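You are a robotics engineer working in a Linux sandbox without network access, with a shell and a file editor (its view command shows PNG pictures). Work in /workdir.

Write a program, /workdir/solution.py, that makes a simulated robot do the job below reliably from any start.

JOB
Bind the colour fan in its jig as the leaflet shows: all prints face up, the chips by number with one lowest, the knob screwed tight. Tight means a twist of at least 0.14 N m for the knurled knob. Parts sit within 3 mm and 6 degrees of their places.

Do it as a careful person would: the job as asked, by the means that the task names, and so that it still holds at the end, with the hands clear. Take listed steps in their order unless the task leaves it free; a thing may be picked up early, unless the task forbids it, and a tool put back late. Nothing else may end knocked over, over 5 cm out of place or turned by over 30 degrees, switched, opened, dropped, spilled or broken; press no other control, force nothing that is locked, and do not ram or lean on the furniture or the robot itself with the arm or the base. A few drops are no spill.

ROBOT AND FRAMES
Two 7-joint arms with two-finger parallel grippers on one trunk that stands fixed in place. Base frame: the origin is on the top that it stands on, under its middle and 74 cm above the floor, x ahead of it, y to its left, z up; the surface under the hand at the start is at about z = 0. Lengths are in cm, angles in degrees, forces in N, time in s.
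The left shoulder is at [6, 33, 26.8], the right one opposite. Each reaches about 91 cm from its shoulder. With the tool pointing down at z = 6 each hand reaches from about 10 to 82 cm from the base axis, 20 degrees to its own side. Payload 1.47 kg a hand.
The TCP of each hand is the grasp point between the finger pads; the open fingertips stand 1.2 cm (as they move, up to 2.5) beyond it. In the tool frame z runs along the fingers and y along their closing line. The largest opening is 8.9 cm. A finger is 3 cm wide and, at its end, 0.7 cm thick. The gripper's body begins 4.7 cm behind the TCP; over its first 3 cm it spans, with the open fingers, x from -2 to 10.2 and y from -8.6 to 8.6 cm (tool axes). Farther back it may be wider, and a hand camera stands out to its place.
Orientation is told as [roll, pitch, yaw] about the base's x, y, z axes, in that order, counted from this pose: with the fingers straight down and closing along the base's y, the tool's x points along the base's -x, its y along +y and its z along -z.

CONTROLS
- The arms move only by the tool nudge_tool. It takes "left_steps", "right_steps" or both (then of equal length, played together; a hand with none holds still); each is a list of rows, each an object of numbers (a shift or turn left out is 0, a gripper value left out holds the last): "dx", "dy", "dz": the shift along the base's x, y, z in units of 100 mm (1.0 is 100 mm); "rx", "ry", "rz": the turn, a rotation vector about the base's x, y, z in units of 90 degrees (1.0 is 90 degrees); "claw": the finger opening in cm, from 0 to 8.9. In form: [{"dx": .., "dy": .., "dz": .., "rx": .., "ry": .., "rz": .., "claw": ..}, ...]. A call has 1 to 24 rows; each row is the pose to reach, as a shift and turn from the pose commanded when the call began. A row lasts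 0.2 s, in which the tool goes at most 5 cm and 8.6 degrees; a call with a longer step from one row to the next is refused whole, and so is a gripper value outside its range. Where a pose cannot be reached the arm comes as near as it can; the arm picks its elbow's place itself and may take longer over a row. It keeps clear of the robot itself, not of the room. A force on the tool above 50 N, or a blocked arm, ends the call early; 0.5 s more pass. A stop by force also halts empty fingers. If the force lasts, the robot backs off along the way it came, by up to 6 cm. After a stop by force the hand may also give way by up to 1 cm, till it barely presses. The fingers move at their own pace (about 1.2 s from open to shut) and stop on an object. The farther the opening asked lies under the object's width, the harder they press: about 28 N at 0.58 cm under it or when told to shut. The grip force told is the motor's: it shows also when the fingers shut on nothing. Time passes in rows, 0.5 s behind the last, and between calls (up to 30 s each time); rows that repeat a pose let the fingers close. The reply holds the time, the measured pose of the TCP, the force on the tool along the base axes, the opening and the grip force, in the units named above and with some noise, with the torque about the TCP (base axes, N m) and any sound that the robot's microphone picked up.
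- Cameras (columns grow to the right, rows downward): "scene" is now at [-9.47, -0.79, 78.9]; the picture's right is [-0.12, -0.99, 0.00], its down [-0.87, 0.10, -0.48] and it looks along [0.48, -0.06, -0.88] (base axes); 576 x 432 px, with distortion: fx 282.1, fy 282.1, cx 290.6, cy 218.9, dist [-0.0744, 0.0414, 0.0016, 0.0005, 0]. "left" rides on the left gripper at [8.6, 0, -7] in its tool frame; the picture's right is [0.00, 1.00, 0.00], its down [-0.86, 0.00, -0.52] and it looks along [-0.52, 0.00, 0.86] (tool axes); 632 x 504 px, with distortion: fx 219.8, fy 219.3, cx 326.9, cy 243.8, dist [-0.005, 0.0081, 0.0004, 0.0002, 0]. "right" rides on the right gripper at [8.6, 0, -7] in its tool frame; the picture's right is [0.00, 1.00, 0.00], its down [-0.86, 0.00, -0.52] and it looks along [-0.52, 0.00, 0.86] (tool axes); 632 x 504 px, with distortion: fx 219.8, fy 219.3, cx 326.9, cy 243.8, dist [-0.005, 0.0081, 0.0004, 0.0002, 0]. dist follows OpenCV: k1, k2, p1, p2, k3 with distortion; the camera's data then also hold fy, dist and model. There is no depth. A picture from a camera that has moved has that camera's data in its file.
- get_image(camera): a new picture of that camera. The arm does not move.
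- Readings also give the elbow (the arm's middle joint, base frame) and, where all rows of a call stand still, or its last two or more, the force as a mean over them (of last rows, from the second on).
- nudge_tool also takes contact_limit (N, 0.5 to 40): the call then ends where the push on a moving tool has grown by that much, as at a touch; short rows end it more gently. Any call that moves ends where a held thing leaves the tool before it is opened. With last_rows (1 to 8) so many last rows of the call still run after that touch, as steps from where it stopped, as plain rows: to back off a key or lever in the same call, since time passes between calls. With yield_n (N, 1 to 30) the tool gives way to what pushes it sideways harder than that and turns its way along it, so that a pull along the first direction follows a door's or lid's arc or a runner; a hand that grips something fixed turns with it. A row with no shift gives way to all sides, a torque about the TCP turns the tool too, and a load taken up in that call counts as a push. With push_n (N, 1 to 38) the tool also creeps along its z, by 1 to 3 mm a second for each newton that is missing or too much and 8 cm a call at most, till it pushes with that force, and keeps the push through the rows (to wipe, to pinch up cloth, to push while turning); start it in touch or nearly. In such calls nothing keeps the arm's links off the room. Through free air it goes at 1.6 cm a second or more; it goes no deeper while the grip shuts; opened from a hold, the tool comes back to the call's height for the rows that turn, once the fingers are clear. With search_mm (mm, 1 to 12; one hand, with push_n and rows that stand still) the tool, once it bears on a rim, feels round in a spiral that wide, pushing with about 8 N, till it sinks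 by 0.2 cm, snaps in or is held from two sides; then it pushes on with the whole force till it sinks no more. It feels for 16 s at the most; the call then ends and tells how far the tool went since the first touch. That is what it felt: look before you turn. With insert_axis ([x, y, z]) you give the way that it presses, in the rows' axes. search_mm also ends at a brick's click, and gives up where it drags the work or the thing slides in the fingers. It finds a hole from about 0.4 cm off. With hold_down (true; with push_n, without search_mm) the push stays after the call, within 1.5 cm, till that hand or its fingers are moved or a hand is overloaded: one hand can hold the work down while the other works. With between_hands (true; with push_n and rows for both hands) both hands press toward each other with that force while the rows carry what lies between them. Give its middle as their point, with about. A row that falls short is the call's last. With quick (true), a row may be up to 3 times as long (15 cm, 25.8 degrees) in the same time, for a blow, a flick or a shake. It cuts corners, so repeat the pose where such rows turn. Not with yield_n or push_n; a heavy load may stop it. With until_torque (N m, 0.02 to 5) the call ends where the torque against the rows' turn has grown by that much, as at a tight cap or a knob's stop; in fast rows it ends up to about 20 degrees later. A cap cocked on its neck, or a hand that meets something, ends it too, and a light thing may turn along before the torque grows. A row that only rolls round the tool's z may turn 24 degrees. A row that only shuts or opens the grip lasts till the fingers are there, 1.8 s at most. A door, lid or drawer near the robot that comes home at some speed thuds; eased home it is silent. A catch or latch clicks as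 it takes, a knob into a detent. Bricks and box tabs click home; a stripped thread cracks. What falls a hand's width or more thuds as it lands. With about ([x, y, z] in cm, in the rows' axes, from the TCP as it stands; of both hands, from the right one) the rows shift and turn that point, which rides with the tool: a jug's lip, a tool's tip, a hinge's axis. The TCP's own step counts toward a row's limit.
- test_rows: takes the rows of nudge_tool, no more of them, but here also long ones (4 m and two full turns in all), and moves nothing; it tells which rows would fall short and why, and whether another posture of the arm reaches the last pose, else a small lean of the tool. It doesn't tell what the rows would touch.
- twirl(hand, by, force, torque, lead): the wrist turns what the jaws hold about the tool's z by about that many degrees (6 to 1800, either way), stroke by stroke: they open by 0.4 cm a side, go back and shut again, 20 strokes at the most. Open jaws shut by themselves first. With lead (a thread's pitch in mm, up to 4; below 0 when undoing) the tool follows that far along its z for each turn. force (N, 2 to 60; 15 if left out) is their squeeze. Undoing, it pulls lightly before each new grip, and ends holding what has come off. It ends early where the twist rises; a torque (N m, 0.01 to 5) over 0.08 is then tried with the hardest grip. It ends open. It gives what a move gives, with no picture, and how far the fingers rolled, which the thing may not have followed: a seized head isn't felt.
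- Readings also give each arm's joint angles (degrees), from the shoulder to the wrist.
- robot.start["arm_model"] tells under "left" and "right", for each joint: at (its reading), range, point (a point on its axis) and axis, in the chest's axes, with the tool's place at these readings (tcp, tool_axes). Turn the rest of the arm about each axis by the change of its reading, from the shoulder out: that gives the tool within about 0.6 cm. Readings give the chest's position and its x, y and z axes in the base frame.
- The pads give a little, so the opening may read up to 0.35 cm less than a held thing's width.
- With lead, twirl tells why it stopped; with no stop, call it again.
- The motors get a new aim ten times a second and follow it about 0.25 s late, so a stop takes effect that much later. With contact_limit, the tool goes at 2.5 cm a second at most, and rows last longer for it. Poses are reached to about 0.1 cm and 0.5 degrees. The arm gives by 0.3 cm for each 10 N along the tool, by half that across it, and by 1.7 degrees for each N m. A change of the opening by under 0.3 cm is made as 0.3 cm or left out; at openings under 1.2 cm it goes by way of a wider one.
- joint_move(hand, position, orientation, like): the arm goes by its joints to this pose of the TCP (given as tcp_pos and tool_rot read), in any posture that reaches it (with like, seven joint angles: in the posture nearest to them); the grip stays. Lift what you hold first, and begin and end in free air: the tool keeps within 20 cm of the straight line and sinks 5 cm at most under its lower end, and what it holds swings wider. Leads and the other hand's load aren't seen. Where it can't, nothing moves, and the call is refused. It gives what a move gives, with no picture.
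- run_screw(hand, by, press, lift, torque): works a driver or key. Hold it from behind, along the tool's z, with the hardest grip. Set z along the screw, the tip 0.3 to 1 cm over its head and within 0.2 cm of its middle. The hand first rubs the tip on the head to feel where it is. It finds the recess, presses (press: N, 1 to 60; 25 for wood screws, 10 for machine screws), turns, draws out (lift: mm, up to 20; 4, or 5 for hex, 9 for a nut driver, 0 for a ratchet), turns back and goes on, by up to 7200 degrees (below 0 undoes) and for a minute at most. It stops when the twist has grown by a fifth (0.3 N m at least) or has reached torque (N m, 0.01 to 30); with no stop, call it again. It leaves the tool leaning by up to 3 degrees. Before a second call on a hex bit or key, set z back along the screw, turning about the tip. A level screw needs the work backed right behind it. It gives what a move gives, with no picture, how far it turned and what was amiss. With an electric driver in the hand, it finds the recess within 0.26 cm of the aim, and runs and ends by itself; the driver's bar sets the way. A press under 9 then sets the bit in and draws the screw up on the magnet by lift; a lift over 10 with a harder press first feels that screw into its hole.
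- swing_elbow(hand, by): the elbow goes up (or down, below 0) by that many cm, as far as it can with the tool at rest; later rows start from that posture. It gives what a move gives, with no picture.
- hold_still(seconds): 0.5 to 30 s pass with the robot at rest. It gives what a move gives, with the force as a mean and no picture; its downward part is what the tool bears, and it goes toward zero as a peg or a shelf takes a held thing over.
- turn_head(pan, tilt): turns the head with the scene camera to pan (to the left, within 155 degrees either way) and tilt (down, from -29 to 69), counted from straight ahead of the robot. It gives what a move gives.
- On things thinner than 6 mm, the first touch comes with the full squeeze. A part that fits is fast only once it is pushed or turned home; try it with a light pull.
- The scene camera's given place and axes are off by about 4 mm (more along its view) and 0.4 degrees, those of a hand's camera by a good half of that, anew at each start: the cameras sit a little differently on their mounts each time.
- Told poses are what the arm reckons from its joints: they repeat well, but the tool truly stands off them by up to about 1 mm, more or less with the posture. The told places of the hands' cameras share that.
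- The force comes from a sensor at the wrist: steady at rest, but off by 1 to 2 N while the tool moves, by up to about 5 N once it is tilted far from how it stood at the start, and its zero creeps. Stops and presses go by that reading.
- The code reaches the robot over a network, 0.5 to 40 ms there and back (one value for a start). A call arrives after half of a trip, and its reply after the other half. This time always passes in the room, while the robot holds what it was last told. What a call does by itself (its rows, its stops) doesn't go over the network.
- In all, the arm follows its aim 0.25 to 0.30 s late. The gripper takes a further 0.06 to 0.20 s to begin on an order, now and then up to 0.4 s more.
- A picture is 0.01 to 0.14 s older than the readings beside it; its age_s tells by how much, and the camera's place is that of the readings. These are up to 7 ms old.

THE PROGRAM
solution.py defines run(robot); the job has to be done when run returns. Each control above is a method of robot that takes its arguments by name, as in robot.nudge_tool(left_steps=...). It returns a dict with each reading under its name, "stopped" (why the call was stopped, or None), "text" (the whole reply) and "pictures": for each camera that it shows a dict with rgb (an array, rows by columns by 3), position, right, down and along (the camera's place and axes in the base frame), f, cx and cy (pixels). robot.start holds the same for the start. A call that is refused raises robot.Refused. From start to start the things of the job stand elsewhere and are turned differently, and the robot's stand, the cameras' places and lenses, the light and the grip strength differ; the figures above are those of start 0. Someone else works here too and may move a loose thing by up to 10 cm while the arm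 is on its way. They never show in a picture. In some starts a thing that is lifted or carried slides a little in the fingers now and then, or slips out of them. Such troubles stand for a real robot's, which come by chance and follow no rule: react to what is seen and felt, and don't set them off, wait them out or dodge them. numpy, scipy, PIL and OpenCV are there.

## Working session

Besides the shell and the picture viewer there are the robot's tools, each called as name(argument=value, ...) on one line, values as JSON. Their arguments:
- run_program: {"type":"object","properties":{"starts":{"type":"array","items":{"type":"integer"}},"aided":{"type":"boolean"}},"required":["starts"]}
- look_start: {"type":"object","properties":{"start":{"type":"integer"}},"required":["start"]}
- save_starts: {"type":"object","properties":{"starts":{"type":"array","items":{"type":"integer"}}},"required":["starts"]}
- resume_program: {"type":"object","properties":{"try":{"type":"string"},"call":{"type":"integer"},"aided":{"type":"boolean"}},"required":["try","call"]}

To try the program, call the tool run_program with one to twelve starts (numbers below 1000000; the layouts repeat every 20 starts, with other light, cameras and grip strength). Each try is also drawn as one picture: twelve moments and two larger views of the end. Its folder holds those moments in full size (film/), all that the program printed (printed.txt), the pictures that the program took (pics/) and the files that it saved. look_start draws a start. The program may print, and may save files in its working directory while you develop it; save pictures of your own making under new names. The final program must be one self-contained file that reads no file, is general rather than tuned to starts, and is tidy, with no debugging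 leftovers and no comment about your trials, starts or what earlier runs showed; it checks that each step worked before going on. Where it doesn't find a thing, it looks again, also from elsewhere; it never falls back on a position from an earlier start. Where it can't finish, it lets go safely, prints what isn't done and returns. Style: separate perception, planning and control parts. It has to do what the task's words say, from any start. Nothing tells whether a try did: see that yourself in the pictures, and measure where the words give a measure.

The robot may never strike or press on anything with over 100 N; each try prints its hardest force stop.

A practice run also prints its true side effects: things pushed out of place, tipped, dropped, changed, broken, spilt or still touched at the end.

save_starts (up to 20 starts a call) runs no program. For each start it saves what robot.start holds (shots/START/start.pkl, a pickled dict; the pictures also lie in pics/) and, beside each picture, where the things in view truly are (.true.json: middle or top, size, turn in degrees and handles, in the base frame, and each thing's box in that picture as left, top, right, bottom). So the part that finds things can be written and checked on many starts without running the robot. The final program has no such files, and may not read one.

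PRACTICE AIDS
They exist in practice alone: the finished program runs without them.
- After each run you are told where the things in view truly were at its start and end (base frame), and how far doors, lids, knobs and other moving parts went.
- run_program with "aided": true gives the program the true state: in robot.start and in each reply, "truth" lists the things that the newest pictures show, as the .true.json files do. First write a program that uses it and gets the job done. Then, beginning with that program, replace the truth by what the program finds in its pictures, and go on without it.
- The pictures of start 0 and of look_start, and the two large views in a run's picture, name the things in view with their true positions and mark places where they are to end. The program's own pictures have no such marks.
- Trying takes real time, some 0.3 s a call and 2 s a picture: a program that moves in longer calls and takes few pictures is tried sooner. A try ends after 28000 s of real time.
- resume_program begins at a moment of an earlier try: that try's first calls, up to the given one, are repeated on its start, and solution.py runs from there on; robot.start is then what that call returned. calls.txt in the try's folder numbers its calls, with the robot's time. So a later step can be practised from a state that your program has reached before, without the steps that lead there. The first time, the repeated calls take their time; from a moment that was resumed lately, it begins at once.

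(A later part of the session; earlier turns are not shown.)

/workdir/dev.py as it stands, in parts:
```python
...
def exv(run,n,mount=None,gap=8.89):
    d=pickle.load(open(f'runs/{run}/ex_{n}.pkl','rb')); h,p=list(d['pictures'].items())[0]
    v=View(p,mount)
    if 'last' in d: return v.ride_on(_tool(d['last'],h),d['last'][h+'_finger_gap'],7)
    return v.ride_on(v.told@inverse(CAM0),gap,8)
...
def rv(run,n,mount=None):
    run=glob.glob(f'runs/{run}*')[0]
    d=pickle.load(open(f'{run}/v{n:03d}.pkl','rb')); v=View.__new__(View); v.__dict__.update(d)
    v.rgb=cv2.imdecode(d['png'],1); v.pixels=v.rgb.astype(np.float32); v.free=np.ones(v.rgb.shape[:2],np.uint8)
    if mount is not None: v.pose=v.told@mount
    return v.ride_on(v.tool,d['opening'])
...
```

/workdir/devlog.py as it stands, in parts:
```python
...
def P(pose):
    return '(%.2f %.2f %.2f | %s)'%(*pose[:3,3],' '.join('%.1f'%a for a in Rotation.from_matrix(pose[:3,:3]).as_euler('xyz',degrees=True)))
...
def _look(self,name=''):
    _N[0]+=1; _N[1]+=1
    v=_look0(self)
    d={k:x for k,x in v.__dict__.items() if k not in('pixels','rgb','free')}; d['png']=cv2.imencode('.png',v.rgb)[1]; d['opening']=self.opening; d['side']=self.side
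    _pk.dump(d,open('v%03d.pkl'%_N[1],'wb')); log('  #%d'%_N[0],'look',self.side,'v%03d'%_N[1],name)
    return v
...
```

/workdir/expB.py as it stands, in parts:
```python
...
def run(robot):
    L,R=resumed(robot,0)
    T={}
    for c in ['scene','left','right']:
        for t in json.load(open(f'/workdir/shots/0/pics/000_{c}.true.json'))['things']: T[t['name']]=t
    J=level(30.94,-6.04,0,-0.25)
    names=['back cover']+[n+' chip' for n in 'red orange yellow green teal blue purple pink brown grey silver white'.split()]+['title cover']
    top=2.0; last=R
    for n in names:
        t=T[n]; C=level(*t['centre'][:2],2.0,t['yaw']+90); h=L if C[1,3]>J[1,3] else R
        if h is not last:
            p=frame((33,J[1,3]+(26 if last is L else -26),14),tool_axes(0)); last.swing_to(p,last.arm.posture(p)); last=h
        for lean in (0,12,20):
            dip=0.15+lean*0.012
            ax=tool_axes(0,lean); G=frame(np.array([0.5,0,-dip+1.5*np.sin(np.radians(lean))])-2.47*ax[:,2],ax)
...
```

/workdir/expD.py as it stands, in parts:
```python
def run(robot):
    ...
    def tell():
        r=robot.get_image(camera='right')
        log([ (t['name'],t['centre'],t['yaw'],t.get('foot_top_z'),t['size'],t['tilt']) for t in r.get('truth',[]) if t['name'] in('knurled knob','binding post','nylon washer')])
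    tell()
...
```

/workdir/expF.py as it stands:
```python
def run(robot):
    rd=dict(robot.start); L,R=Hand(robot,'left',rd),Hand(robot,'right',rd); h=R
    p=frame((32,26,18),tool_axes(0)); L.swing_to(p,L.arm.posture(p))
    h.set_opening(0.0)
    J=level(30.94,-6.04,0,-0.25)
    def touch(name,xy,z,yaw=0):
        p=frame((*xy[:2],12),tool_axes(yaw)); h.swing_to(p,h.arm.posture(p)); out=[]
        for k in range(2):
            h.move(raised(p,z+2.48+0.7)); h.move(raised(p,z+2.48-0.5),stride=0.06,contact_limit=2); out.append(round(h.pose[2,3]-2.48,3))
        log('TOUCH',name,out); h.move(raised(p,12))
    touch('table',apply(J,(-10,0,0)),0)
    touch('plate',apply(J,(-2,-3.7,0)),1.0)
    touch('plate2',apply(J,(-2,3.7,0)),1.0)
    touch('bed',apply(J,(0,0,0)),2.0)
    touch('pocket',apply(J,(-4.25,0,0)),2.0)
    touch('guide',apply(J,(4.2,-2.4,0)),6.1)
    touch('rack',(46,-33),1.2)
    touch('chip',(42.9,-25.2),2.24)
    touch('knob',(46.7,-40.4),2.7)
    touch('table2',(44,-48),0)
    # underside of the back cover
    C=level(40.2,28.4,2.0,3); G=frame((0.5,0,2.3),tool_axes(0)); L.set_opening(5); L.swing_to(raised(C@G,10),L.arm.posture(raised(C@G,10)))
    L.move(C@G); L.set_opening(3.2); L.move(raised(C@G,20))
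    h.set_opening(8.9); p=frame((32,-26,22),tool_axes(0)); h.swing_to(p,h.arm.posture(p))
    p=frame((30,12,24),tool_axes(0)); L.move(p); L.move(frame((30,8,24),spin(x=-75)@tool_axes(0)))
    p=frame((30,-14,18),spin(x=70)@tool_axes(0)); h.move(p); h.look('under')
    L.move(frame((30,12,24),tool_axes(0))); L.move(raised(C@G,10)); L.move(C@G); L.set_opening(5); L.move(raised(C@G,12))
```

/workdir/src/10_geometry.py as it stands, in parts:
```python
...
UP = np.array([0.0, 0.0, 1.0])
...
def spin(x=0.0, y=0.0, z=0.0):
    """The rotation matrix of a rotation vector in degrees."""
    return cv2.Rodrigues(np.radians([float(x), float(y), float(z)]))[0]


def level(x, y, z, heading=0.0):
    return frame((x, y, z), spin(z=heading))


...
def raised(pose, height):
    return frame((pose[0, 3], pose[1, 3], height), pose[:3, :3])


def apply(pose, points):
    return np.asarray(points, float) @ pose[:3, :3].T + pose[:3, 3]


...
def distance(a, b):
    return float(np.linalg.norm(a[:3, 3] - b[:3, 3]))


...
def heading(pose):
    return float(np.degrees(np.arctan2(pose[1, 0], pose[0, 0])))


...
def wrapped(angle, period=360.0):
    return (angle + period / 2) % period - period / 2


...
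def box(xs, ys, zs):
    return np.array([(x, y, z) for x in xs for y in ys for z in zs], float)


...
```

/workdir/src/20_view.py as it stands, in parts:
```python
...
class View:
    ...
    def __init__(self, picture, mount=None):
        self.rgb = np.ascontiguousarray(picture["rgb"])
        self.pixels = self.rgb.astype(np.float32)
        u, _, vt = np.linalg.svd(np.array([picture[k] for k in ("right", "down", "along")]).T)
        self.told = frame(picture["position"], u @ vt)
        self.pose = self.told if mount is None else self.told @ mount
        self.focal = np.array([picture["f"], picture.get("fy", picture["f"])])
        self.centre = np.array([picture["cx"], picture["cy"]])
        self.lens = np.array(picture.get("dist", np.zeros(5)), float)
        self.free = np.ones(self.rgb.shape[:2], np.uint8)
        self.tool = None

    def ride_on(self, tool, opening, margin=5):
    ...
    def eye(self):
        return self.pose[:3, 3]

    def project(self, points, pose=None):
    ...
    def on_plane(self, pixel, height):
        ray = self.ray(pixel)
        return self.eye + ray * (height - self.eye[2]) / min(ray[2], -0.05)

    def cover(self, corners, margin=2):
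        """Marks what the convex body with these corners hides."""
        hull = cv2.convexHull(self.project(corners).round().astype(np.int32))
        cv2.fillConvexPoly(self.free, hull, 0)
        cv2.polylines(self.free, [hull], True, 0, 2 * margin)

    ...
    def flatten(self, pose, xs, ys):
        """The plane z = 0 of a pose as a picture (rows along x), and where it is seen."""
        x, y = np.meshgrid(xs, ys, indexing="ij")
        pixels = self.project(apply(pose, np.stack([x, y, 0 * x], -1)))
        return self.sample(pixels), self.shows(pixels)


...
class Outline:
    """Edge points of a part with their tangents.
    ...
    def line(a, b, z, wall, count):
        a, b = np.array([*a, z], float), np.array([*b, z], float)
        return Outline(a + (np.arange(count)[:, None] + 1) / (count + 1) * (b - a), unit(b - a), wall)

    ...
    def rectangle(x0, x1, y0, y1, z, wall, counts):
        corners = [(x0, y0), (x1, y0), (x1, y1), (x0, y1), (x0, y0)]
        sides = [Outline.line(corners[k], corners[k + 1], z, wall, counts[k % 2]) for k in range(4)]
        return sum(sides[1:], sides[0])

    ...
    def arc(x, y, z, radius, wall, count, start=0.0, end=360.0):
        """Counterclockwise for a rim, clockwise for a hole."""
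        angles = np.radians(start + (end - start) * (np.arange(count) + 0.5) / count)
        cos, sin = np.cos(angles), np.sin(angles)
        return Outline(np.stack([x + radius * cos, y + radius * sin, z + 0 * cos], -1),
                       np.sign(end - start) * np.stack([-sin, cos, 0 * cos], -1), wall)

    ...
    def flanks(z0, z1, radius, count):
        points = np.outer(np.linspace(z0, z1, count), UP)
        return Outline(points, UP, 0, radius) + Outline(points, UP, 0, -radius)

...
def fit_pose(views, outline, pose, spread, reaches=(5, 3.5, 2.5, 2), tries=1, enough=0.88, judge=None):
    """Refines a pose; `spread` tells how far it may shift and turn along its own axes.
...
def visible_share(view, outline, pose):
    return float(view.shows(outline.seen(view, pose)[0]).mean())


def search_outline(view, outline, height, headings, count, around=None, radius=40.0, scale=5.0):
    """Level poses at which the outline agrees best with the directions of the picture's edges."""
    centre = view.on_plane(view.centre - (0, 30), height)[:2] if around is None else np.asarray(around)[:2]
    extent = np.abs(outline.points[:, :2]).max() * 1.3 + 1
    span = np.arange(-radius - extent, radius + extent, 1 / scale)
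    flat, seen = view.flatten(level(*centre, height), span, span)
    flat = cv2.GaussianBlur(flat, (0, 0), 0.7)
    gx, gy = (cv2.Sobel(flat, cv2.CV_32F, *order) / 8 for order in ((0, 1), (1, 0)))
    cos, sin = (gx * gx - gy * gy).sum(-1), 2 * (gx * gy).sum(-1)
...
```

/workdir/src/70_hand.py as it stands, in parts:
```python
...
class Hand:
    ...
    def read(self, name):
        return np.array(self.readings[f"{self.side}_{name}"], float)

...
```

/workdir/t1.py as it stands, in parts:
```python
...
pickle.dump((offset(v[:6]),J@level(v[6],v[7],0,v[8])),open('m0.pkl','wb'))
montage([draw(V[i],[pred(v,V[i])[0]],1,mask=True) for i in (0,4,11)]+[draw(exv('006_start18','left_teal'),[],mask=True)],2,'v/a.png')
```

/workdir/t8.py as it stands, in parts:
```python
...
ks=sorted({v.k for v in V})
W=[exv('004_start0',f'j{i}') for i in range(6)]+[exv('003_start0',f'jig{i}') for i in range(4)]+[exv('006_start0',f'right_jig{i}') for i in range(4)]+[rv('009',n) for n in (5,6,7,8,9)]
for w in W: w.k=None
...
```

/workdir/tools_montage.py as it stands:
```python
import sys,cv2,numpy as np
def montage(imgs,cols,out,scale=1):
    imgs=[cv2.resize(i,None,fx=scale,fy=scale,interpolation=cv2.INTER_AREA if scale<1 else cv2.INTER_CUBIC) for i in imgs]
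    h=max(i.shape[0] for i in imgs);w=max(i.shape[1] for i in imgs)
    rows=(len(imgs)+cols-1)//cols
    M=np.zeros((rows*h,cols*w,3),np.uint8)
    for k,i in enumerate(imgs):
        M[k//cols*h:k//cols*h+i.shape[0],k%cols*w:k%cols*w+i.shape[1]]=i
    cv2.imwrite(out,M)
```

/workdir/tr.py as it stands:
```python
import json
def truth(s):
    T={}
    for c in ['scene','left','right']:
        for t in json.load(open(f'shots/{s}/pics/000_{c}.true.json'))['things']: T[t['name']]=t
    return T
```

```bash
cd /workdir && cat > src/00_head.py <<'E'
"""Binds the colour fan: post, back cover, chips 1 to 12, title cover, washer, knob."""

import cv2
import numpy as np
from scipy import fft
from scipy.spatial.transform import Rotation

# All lengths are in cm, angles in degrees.

# The gripper: openings, and how far the fingertips then stand beyond the TCP.
FINGER_ARC = ((0.0, 2.0, 3.6, 5.0, 6.0, 7.0, 8.9), (2.48, 2.53, 2.47, 2.31, 2.13, 1.9, 1.26))
PAD_WIDTH = 3.0

# Heights of what a part can rest on.
TABLE_TOP, PLATE_TOP, RACK_TOP, WASHER_REST, RAIL_TOP = 0.0, 1.0, 1.2, 1.9, 2.0

# The jig, from the middle of its plate with x toward the guides.
POCKET_X, POCKET_FLOOR, BED_TOP, GUIDE_X, GUIDE_TOP = -4.25, 1.5, 2.0, 4.2, 6.0

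# The parts.
STRIP_WIDTH, STRIP_HOLE_X, CHIP_THICKNESS, COVER_THICKNESS = 3.6, -4.0, 0.24, 0.3
POST_HEAD, POST_HEAD_HEIGHT, POST_WIDTH, POST_SHOULDER, POST_LENGTH = 1.6, 0.4, 0.8, 4.4, 5.5
WASHER_WIDTH, WASHER_THICKNESS, HOLE_WIDTH = 2.2, 0.4, 0.9
KNOB_WIDTH, KNOB_HEIGHT, THREAD_PITCH_MM = 2.4, 1.35, 1.25

EDGE_STRENGTH = 4.0

# The numbers on the chips' labels, in cells of 0.15 cm.
NUMBERS = """
E
cat digits.txt >> src/00_head.py; printf '"""\n\n\n' >> src/00_head.py
cat > src/30_parts.py <<'E'
# =============================================================================
# Perception: the jig and the parts
# =============================================================================

def blueness(colours):
    """Low for wood, brass and yellow; about one for white and steel."""
    return (colours[..., 2] + 2.0) / (colours[..., 0] + 2.0)


def ring(radius, z=0.0, count=16):
    return Outline.arc(0, 0, z, radius, 0, count).points


def correlation(a, b):
    a, b = a - a.mean(), b - b.mean()
    return float((a * b).sum() / max(np.linalg.norm(a) * np.linalg.norm(b), 1e-6))


class Jig:
    """Pose: on the table under the middle of the plate, x toward the guides."""

    name = "jig"
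    plate = Outline.rectangle(-7.5, 7.5, -5.5, 5.5, PLATE_TOP, 1.0, (30, 22))
    outline = (plate + Outline.line((3.6, -2.65), (4.85, -2.65), GUIDE_TOP, 5.0, 4)
               + Outline.line((4.85, 2.65), (3.6, 2.65), GUIDE_TOP, 5.0, 4))
    empty = (outline + Outline.line((-3.0, -1.2), (5.2, -1.2), BED_TOP, 1.0, 14)
             + Outline.line((5.2, 1.2), (-3.0, 1.2), BED_TOP, 1.0, 14)
             + Outline.line((5.22, -1.1), (5.22, 1.1), BED_TOP, 1.0, 6))

    def guides_shown(self, view, pose):
        """Whether yellow stands where the guides should."""
        for side in (-1, 1):
            colours = view.colours(apply(pose, box((3.9, 4.2, 4.5), (side * 2.4,), (4.5, 5.2, 5.9))))
            yellow = (blueness(colours) < 0.5) & (colours[:, 1] > 0.7 * colours[:, 0])
            if yellow.sum() < 5:
                return False
        return True

    def refine(self, views, pose, doubt=0.3):
        return fit_pose(views, self.outline, pose, (doubt, doubt, 0, 0, 0, 5 * doubt), tries=6, enough=0.7)

    def find(self, view):
        found = []
        for guess in search_outline(view, self.plate, PLATE_TOP, range(0, 180, 3), 5):
            for turn in (0, 180):
                pose, quality = self.refine([view], raised(guess, 0) @ level(0, 0, 0, turn))
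                if quality > 0.55 and self.guides_shown(view, pose):
                    found.append((pose, quality))
        return found


class Strip:
    """A chip or a cover. Pose: in the middle of the printed face, x away from the hole."""

    sides = (Outline.line((-4.1, -1.8), (5.1, -1.8), 0, 0.24, 16) + Outline.line((5.1, 1.8), (-4.1, 1.8), 0, 0.24, 16)
             + Outline.line((5.5, -1.4), (5.5, 1.4), 0, 0.24, 8))
    blank = sides + Outline.line((-5.5, 0.9), (-5.5, -0.9), 0, 0.24, 8)
    body = (sides + Outline.arc(-4.1, 0.4, 0, 1.4, 0.24, 6, 90, 180) + Outline.arc(-4.1, -0.4, 0, 1.4, 0.24, 6, 180, 270)
            + Outline.arc(STRIP_HOLE_X, 0, 0, HOLE_WIDTH / 2, 0.24, 12, 360, 0))
    corners = box((-5.5, 5.5), (-1.8, 1.8), (0.0,))
    CELL = 0.15

    def __init__(self, name, thickness, outline, ink=None, ink_corner=None):
        """`ink` is the print in cells, from `ink_corner` toward -x (rows) and -y (columns)."""
        self.name, self.thickness, self.outline, self.ink, self.ink_corner = name, thickness, outline, ink, ink_corner

    @classmethod
    def in_order(cls):
        """Back cover, chips 1 to 12 and title cover."""
        rows = [row.split() for row in NUMBERS.split("\n") if row]
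        labelled = cls.body + Outline.rectangle(2.1, 5.1, -1.5, 1.5, 0, 0, (8, 8))
        strips = [cls("back cover", COVER_THICKNESS, cls.body)]
        for k in range(12):
            cells = [[".+#".index(cell) / 2 for cell in row[k % 6]] for row in rows[k // 6 * 12:k // 6 * 12 + 12]]
            white_on_white = k == 11
            strips.append(cls(f"chip {k + 1}", CHIP_THICKNESS, cls.body if white_on_white else labelled,
                              np.pad(cells, ((1, 0), (2, 2))), (5.025, 1.125)))
        stripe = np.zeros((40, 21))
        stripe[:, 1:7] = 1
        striped = cls.body + Outline.rectangle(-2.65, 4.95, 0.55, 1.45, 0, 0, (10, 3))
        return strips + [cls("title cover", COVER_THICKNESS, striped, stripe, (4.5, 1.53))]

    def likeness(self, view, pose, play=0):
        """How well the face agrees with this strip's print, from 0 to 1."""
        if self.ink is None:
            return self.plainness(view, pose)
        xs, ys = (first - self.CELL * np.arange(-play, count + play)
                  for first, count in zip(self.ink_corner, self.ink.shape))
        face, seen = view.flatten(pose, xs, ys)
        if seen.mean() < 0.7:
            return 0.0
        corner, along, across = view.project(apply(pose, [(4, 0, 0), (4 + self.CELL, 0, 0), (4, self.CELL, 0)]))
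        blur = [0.8 / max(np.linalg.norm(step - corner), 0.2) for step in (across, along)]
        ink = cv2.GaussianBlur(self.ink, (0, 0), sigmaX=blur[0], sigmaY=blur[1], borderType=cv2.BORDER_REPLICATE)
        rows, cols = ink.shape
        return max(0.0, *(correlation(ink[seen[i:i + rows, j:j + cols]],
                                      -face[i:i + rows, j:j + cols][seen[i:i + rows, j:j + cols]].mean(-1))
                          for i in range(2 * play + 1) for j in range(2 * play + 1)))

    @staticmethod
    def plainness(view, pose):
        """Near one for a dark, colourless face without print."""
        face, seen = view.flatten(pose, np.arange(-3.0, 5.1, 0.15), np.arange(-1.3, 1.31, 0.15))
        if seen.mean() < 0.6:
            return 0.0
        grey, usual = face.mean(-1), view.brightness
        printed = (grey - cv2.GaussianBlur(grey, (0, 0), 4))[seen].std() / usual
        coloured = np.median(np.ptp(face[seen], axis=-1)) / usual
        bright = np.percentile(grey[seen], 20) / usual
        return float(np.exp(-(printed / 0.08) ** 2 - (coloured / 0.35) ** 2 - (bright / 1.0) ** 2))

    def fit(self, views, pose, spread, tries=1):
        def judge(fitted):
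            return 1.0 if self.ink is None else min(1.0, 0.2 + self.likeness(views[-1], fitted))
        return fit_pose(views, self.outline, pose, spread, tries=tries, judge=judge)

    @classmethod
    def outlines_in(cls, view, top):
        """Poses of level strips whose faces lie at this height, whatever they show."""
        if ("strips", top) not in view.findings:
            poses = []
            for guess in search_outline(view, cls.blank, top, range(0, 180, 3), 24):
                if all(distance(guess, other) > 2.0 for other in poses):
                    fits = [fit_pose([view], cls.body, guess @ level(0, 0, 0, turn), (0.3, 0.2, 0.15, 0, 0, 2), (3, 2, 2))
                            for turn in (0, 180)]
                    good = [pose for pose, quality in fits if quality > max(0.6, max(q for _, q in fits) - 0.1)]
                    poses += [pose for pose in good if visible_share(view, cls.body, pose) > 0.55]
            view.findings["strips", top] = poses
        return view.findings["strips", top]


class Washer:
    """Pose: in the middle of the upper face."""

    name = "washer"
    outline = (Outline.arc(0, 0, 0, WASHER_WIDTH / 2, WASHER_THICKNESS, 24)
               + Outline.arc(0, 0, 0, HOLE_WIDTH / 2, WASHER_THICKNESS, 12, 360, 0))

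    def likeness(self, view, pose):
        """How clearly a white ring stands out from what is around it."""
        face, around = (view.colours(apply(pose, ring(radius))) for radius in (0.78, 1.5))
        if len(face) < 12 or len(around) < 8:
            return 0.0
        white = np.percentile(face.min(-1), 15)
        return float(np.clip((white / np.percentile(around.min(-1), 65) - 1) / 0.4, 0, 1)
                     * np.clip((np.median(face.min(-1) / face.max(-1)) - 0.5) / 0.2, 0, 1))

    def fit(self, views, pose, spread, tries=1):
        return fit_pose(views, self.outline, pose, np.r_[spread[:5], 0], (4, 3, 2, 2), tries)

    def find(self, view, rest):
        found = []
        for guess in search_outline(view, self.outline, rest + WASHER_THICKNESS, [0], 16):
            pose, quality = self.fit([view], guess, (0.2, 0.2, 0, 0, 0, 0))
            found.append((pose, quality * self.likeness(view, pose)))
        return found


class Post:
    """Pose: under the middle of the head, z along the shank."""

    name = "post"
    head = Outline.rectangle(-0.8, 0.8, -0.8, 0.8, POST_HEAD_HEIGHT, POST_HEAD_HEIGHT, (7, 7))
    outline = (head + Outline.flanks(1.2, 4.2, POST_WIDTH / 2, 5) + Outline.flanks(4.65, 5.2, 0.28, 3)
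               + Outline.arc(0, 0, POST_LENGTH, 0.2, 0, 6))

    def likeness(self, view, pose):
        """How clearly steel shows at the head and at the tip."""
        head = view.colours(apply(pose, box((-0.6, 0.6), (-0.6, 0.6), (POST_HEAD_HEIGHT,))))
        tip = view.colours(apply(pose, np.outer(np.linspace(4.6, 5.4, 5), UP)))
        around = view.colours(apply(pose, ring(1.7)))
        if len(head) < 2 or len(tip) < 3 or len(around) < 6:
            return 0.0
        steel = [np.median(blueness(part)) / np.median(blueness(around)) for part in (head, tip)]
        return float(np.prod(np.clip((np.array(steel) - 1) / 0.2, 0, 1)))

    def fit(self, views, pose, spread, tries=1):
        return fit_pose(views, self.outline, pose, spread, (4, 3, 2, 2), tries, enough=0.75)

    def find(self, view, rest):
        found = []
        for guess in search_outline(view, self.head, rest + POST_HEAD_HEIGHT, range(0, 90, 9), 20):
            pose, quality = self.fit([view], raised(guess, rest), (0.15, 0.15, 0, 0, 0, 5))
            found.append((pose, quality * self.likeness(view, pose)))
        return found


E
python3 - <<'E'
s=open('/workdir/src/20_view.py').read()
s=s.replace("        self.tool = None\n","        self.brightness = float(np.median(self.pixels[:300:4, ::4]))\n        self.tool = None\n        self.findings = {}\n")
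a=s.index("def search_outline")
s=s[:a]+'''def search_outline(view, outline, height, headings, count, scale=5.0):
    """Level poses at which the outline agrees best with the directions of the picture's edges."""
    reach = min(1.3 * (view.eye[2] - height) + 6, 48.0)
    centre = view.on_plane(view.centre - (0, 50), height)[:2]
    span = np.arange(-reach, reach, 1 / scale)
    flat, seen = view.flatten(level(*centre, height), span, span)
    flat = cv2.GaussianBlur(flat, (0, 0), 0.7)
    gx, gy = (cv2.Sobel(flat, cv2.CV_32F, *order) / 8 for order in ((0, 1), (1, 0)))
    cos, sin = (gx * gx - gy * gy).sum(-1), 2 * (gx * gy).sum(-1)
    gain = cv2.erode(seen.astype(np.uint8), None) / (np.hypot(cos, sin) + (1.5 * EDGE_STRENGTH) ** 2)
    size = (cv2.getOptimalDFTSize(len(span) + 40),) * 2
    spectra = [fft.rfft2(cv2.GaussianBlur(part * gain, (0, 0), 0.7).astype(np.float32), size) for part in (cos, sin)]
    best, best_heading = np.full(seen.shape, -1.0), np.zeros(seen.shape)
    for angle in headings:
        cells = tuple(np.round(-outline.points @ spin(z=angle)[:2].T * scale).astype(int).T)
        tangents = outline.tangents @ spin(z=angle)[:2].T
        doubled = 2 * np.arctan2(-tangents[:, 0], tangents[:, 1])
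        total = 0
        for spectrum, weights in zip(spectra, (np.cos(doubled), np.sin(doubled))):
            kernel = np.zeros(size, np.float32)
            np.add.at(kernel, cells, weights / len(weights))
            total = total + spectrum * fft.rfft2(kernel)
        score = fft.irfft2(total, size)[:len(span), :len(span)]
        best_heading[score > best] = angle
        best = np.maximum(best, score)
    peaks = np.argwhere((best == cv2.dilate(best, np.ones((7, 7)))) & (best > 0.1))
    peaks = sorted(map(tuple, peaks), key=lambda p: -best[p])[:count]
    return [level(centre[0] + span[i], centre[1] + span[j], height, best_heading[i, j]) for i, j in peaks]


'''
open('/workdir/src/20_view.py','w').write(s)
s=open('/workdir/dev.py').read()
s=s.replace("    if mount is not None: v.pose=v.told@mount","    v.findings={}; v.brightness=float(np.median(v.pixels[:300:4, ::4]))\n    if mount is not None: v.pose=v.told@mount")
s+='''
COL='red orange yellow green teal blue purple pink brown grey silver white'.split()
TN=['back cover']+[c+' chip' for c in COL]+['title cover']
'''
open('/workdir/dev.py','w').write(s)
s=open('/workdir/devlog.py').read()
s=s.replace("('pixels','rgb','free')","('pixels','rgb','free','findings')")
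open('/workdir/devlog.py','w').write(s)
E
cat > t9.py <<'E'
from dev import *
S=Strip.in_order()
for run,s,ns in (('006_start18',18,('left_park','right_park','left_jig0','right_binding')),('006_start16',16,('left_park','right_park')),('006_start0',0,('left_park','right_park'))):
  T=truth(s)
  for n in ns:
    v=exv(run,n); t0=time.time(); poses=Strip.outlines_in(v,2.24); t1=time.time()
    out=[]
    for p in poses:
        sc=np.array([x.likeness(v,p,1) for x in S]); o=np.argsort(-sc)
        d=[np.linalg.norm(np.array(T[k]['centre'][:2])-p[:2,3]) if k in T else 99 for k in TN]; k=int(np.argmin(d))
        ok=d[k]<0.8 and abs(wrapped(heading(p)-T[TN[k]]['yaw']-90))<5
        out.append(('%d'%k if ok else 'X')+'>%d(%.2f,%.2f)'%(o[0],sc[o[0]],sc[o[1]]))
    t2=time.time(); j=Jig().find(v); t3=time.time()
    w=sorted(Washer().find(v,WASHER_REST),key=lambda a:-a[1])[:3]; p=sorted(Post().find(v,RACK_TOP),key=lambda a:-a[1])[:3]
    e=lambda L,nm:[('%.1f'%np.linalg.norm(np.array(T[nm]['centre'][:2])-a[:2,3]),'%.2f'%q) for a,q in L]
    print(run,n,'t %.1f %.1f %.1f %.1f'%(t1-t0,t2-t1,t3-t2,time.time()-t3),' '.join(out)); print('   jig',[(P(a),round(q,2)) for a,q in j],'W',e(w,'nylon washer'),'P',e(p,'binding post'))
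E
python3 t9.py
```

```text
006_start18 left_park t 0.5 0.2 0.5 0.3 8>8(0.98,0.94) 12>12(0.97,0.75) X>4(0.66,0.62) 2>2(0.94,0.85) 7>7(0.99,0.75) X>13(0.64,0.08) X>4(0.33,0.29) X>4(0.64,0.62) 5>5(0.95,0.90) 4>4(0.98,0.85) X>13(0.68,0.00) X>0(0.00,0.00) X>10(0.26,0.18) X>11(0.32,0.29) X>2(0.21,0.18) X>6(0.15,0.14) X>0(0.00,0.00) X>2(0.20,0.19) X>7(0.11,0.06) X>7(0.05,0.01) X>0(0.01,0.01) X>2(0.08,0.06) X>12(0.52,0.48) X>0(0.00,0.00)
   jig [('(26.03 9.12 0.00 | 0.0 0.0 0.0)', 0.86)] W [('26.7', '0.72'), ('11.6', '0.00'), ('45.0', '0.00')] P [('47.6', '0.76'), ('58.1', '0.70'), ('32.4', '0.58')]
006_start18 right_park t 0.4 0.2 0.4 0.3 3>3(0.98,0.88) 8>8(0.98,0.95) X>4(0.67,0.66) 6>5(0.83,0.81) 10>10(0.97,0.77) X>10(0.10,0.09) X>10(0.39,0.31) 13>13(0.89,0.00) X>13(0.55,0.15) X>0(0.00,0.00) X>7(0.32,0.24) X>6(0.27,0.24) X>0(0.05,0.00) X>7(0.03,0.00) X>0(0.29,0.01) X>13(0.53,0.53) X>0(0.00,0.00)
   jig [] W [('0.3', '1.00'), ('6.2', '0.00'), ('10.7', '0.00')] P [('0.1', '0.74'), ('16.8', '0.21'), ('16.5', '0.16')]
006_start18 left_jig0 t 0.4 0.3 0.5 0.3 8>8(0.98,0.94) 1>1(0.97,0.76) 11>11(0.97,0.70) 2>2(0.96,0.84) 13>13(0.88,0.00) 12>12(0.95,0.72) 4>4(0.97,0.82) X>13(0.54,0.35) X>12(0.23,0.20) X>10(0.21,0.20) X>2(0.23,0.23) X>13(0.28,0.00) X>13(0.35,0.09) X>7(0.08,0.07) X>13(0.48,0.05) X>0(0.23,0.00) X>0(0.00,0.00) X>4(0.19,0.11) X>13(0.54,0.16) X>12(0.23,0.19) X>7(0.30,0.23) X>12(0.12,0.12) X>7(0.05,0.00) X>10(0.33,0.29) X>4(0.34,0.33) X>0(0.35,0.35) X>10(0.39,0.37) X>7(0.13,0.04) X>11(0.04,0.04) X>4(0.13,0.13) X>13(0.41,0.06)
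   jig [('(25.95 8.95 0.00 | 0.0 0.0 0.0)', 0.86)] W [('23.6', '0.00'), ('44.0', '0.00'), ('29.0', '0.00')] P [('18.3', '0.35'), ('13.4', '0.32'), ('63.2', '0.27')]
006_start18 right_binding t 0.3 0.1 0.4 0.3 3>4(0.67,0.59) X>4(0.69,0.67) 6>5(0.80,0.79) X>4(0.68,0.68) X>4(0.76,0.74) X>6(0.20,0.18) X>7(0.19,0.16) X>0(0.00,0.00) X>10(0.37,0.35) X>4(0.18,0.16) X>13(0.63,0.08) 10>0(0.02,0.00) X>6(0.17,0.15)
   jig [] W [('0.3', '0.86'), ('6.4', '0.23'), ('9.6', '0.00')] P [('0.1', '0.84'), ('21.8', '0.60'), ('17.3', '0.46')]
006_start16 left_park t 0.4 0.3 0.5 0.4 12>12(0.96,0.75) 11>11(0.95,0.75) X>4(0.69,0.66) 2>2(0.93,0.84) X>4(0.64,0.62) 5>5(0.90,0.85) X>4(0.65,0.63) 7>7(0.74,0.52) X>4(0.67,0.67) 4>4(0.72,0.67) X>7(0.28,0.28) X>7(0.09,0.00) X>2(0.16,0.14) X>0(0.21,0.00) X>13(0.51,0.20) X>5(0.13,0.12) X>13(0.67,0.11) X>0(0.00,0.00) X>10(0.22,0.15) X>12(0.14,0.13) X>5(0.11,0.11) X>13(0.27,0.25) X>5(0.21,0.20) X>4(0.36,0.34)
   jig [('(25.58 -1.49 0.00 | 0.0 0.0 0.2)', 1.0)] W [('55.3', '0.04'), ('59.7', '0.04'), ('49.8', '0.01')] P [('60.3', '0.52'), ('68.3', '0.13'), ('48.7', '0.06')]
006_start16 right_park t 0.6 0.3 0.4 0.4 3>3(0.98,0.89) 13>13(0.93,0.00) 6>6(0.96,0.95) X>4(0.70,0.65) 1>1(0.96,0.78) X>4(0.70,0.68) 10>10(0.97,0.78) X>10(0.21,0.20) X>7(0.16,0.09) 8>8(0.98,0.94) X>13(0.27,0.06) X>13(0.15,0.12) X>10(0.25,0.20) X>10(0.36,0.30) X>10(0.29,0.29) X>12(0.14,0.11) X>13(0.74,0.18) X>7(0.10,0.08) X>0(0.00,0.00) X>4(0.08,0.07) X>13(0.83,0.05) X>0(0.23,0.00) X>12(0.37,0.35) X>13(0.47,0.03) X>10(0.31,0.26) X>4(0.17,0.10) X>1(0.09,0.07) X>7(0.14,0.11) X>13(0.77,0.10)
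   jig [('(25.98 -1.99 0.00 | 0.0 0.0 -0.1)', 0.8)] W [('0.6', '1.00'), ('13.5', '0.10'), ('27.6', '0.00')] P [('0.7', '0.80'), ('3.0', '0.24'), ('43.6', '0.17')]
006_start0 left_park t 0.6 0.2 0.7 0.4 12>12(0.96,0.77) X>4(0.63,0.59) 11>11(0.98,0.74) 5>5(0.97,0.90) 7>7(0.98,0.75) 4>4(0.75,0.66) X>4(0.64,0.63) 2>2(0.97,0.88) X>4(0.64,0.60) X>7(0.06,0.00) X>13(0.52,0.13) X>10(0.25,0.21) 9>9(0.91,0.85) X>9(0.25,0.23) X>1(0.29,0.28) X>10(0.58,0.54) X>13(0.34,0.00) X>0(0.00,0.00) X>10(0.34,0.30)
   jig [] W [('50.9', '0.03'), ('57.1', '0.02'), ('44.3', '0.00')] P [('50.9', '0.15'), ('52.1', '0.09'), ('50.9', '0.08')]
006_start0 right_park t 0.6 0.1 0.6 0.4 8>8(0.99,0.95) 13>13(0.93,0.00) 6>6(0.96,0.95) 1>1(0.98,0.79) X>6(0.62,0.58) X>6(0.17,0.16) X>13(0.86,0.02) 10>10(0.98,0.72) X>10(0.22,0.22) X>0(0.00,0.00) X>0(0.46,0.00) X>13(0.59,0.50)
   jig [('(31.10 -6.54 0.00 | 0.0 0.0 0.0)', 0.82)] W [('0.2', '1.00'), ('6.4', '0.33'), ('10.4', '0.00')] P [('0.1', '0.92'), ('15.7', '0.64'), ('14.4', '0.64')]
```

```bash
cd /workdir && cat > t10.py <<'E'
from dev import *
acc={k:[] for k in TN+['wood','stripe','plate','table','head']}
for f in glob.glob('runs/00[3-6]*/ex_*.pkl'):
    run=f.split('/')[1]; s=int(run.split('start')[1]); n=f.split('ex_')[1][:-4]
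    if n=='s0': continue
    v=exv(run,n); T=truth(s); Ps={k:level(*T[k]['centre'][:2],2.24,T[k]['yaw']+90) for k in TN if k in T}
    wh=[v.colours(apply(Ps[k],box((3.3,4,4.7),(-1.1,1.1),(0,)))) for k in TN[1:13] if k in Ps]; wh=np.vstack(wh)
    if len(wh)<12: continue
    g=230/np.median(wh,0)
    for k,p in Ps.items():
        c=v.colours(apply(p,box((-2,-1,0,1),(-.8,0,.8) if k!='title cover' else (-1.3,),(0,))))
        if len(c)>3: acc[k].append(np.median(c,0)*g)
        c=v.colours(apply(p,box((-1,0,1),(3.3,-3.3),(-1,))))
        if len(c)>3: acc['wood'].append(np.median(c,0)*g)
        if k=='title cover':
            c=v.colours(apply(p,box((-1,0,1,2,3),(1,),(0,))))
            if len(c)>3: acc['stripe'].append(np.median(c,0)*g)
    if s==0:
        for k,pts in (('plate',box((29,31,33),(-2,-10),(1,))),('table',box((19,42),(-4,-8),(0,))),('head',box((40.3,41.5),(-39.1,-37.9),(1.6,)))):
            c=v.colours(pts)
            if len(c)>2: acc[k].append(np.median(c,0)*g)
for k,a in acc.items(): print(k,len(a),np.median(a,0).round().astype(int),np.percentile(a,10,0).round().astype(int),np.percentile(a,90,0).round().astype(int))
E
python3 t10.py
```

```text
back cover 16 [36 37 38] [32 33 34] [70 68 64]
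red chip 30 [214  71  66] [187  51  45] [263 142 117]
orange chip 45 [227 130  68] [207 110  44] [326 217 152]
yellow chip 55 [228 202  59] [212 179  42] [261 237 116]
green chip 29 [ 61 118  66] [ 49 101  55] [105 190 135]
teal chip 26 [ 47 126 132] [ 43 113 116] [ 55 133 142]
blue chip 25 [ 82 102 184] [ 57  74 153] [105 191 262]
purple chip 23 [ 79  56 113] [ 72  48 103] [119  89 157]
pink chip 40 [260 181 215] [226 148 171] [381 291 351]
brown chip 46 [141 110  90] [108  76  53] [207 186 180]
grey chip 47 [ 92  95 101] [82 86 90] [123 130 149]
silver chip 32 [169 177 186] [159 160 169] [208 212 223]
white chip 29 [203 209 211] [183 183 182] [261 278 281]
title cover 17 [241 230 192] [220 211 165] [298 309 242]
wood 421 [124  97  72] [93 76 54] [178 156 117]
stripe 23 [ 84 120 107] [59 98 90] [170 204 166]
plate 17 [ 99 110 118] [84 93 99] [125 137 148]
table 12 [160 142 116] [151 134 108] [236 224 184]
head 13 [143 139 139] [125 109  97] [196 187 184]
```

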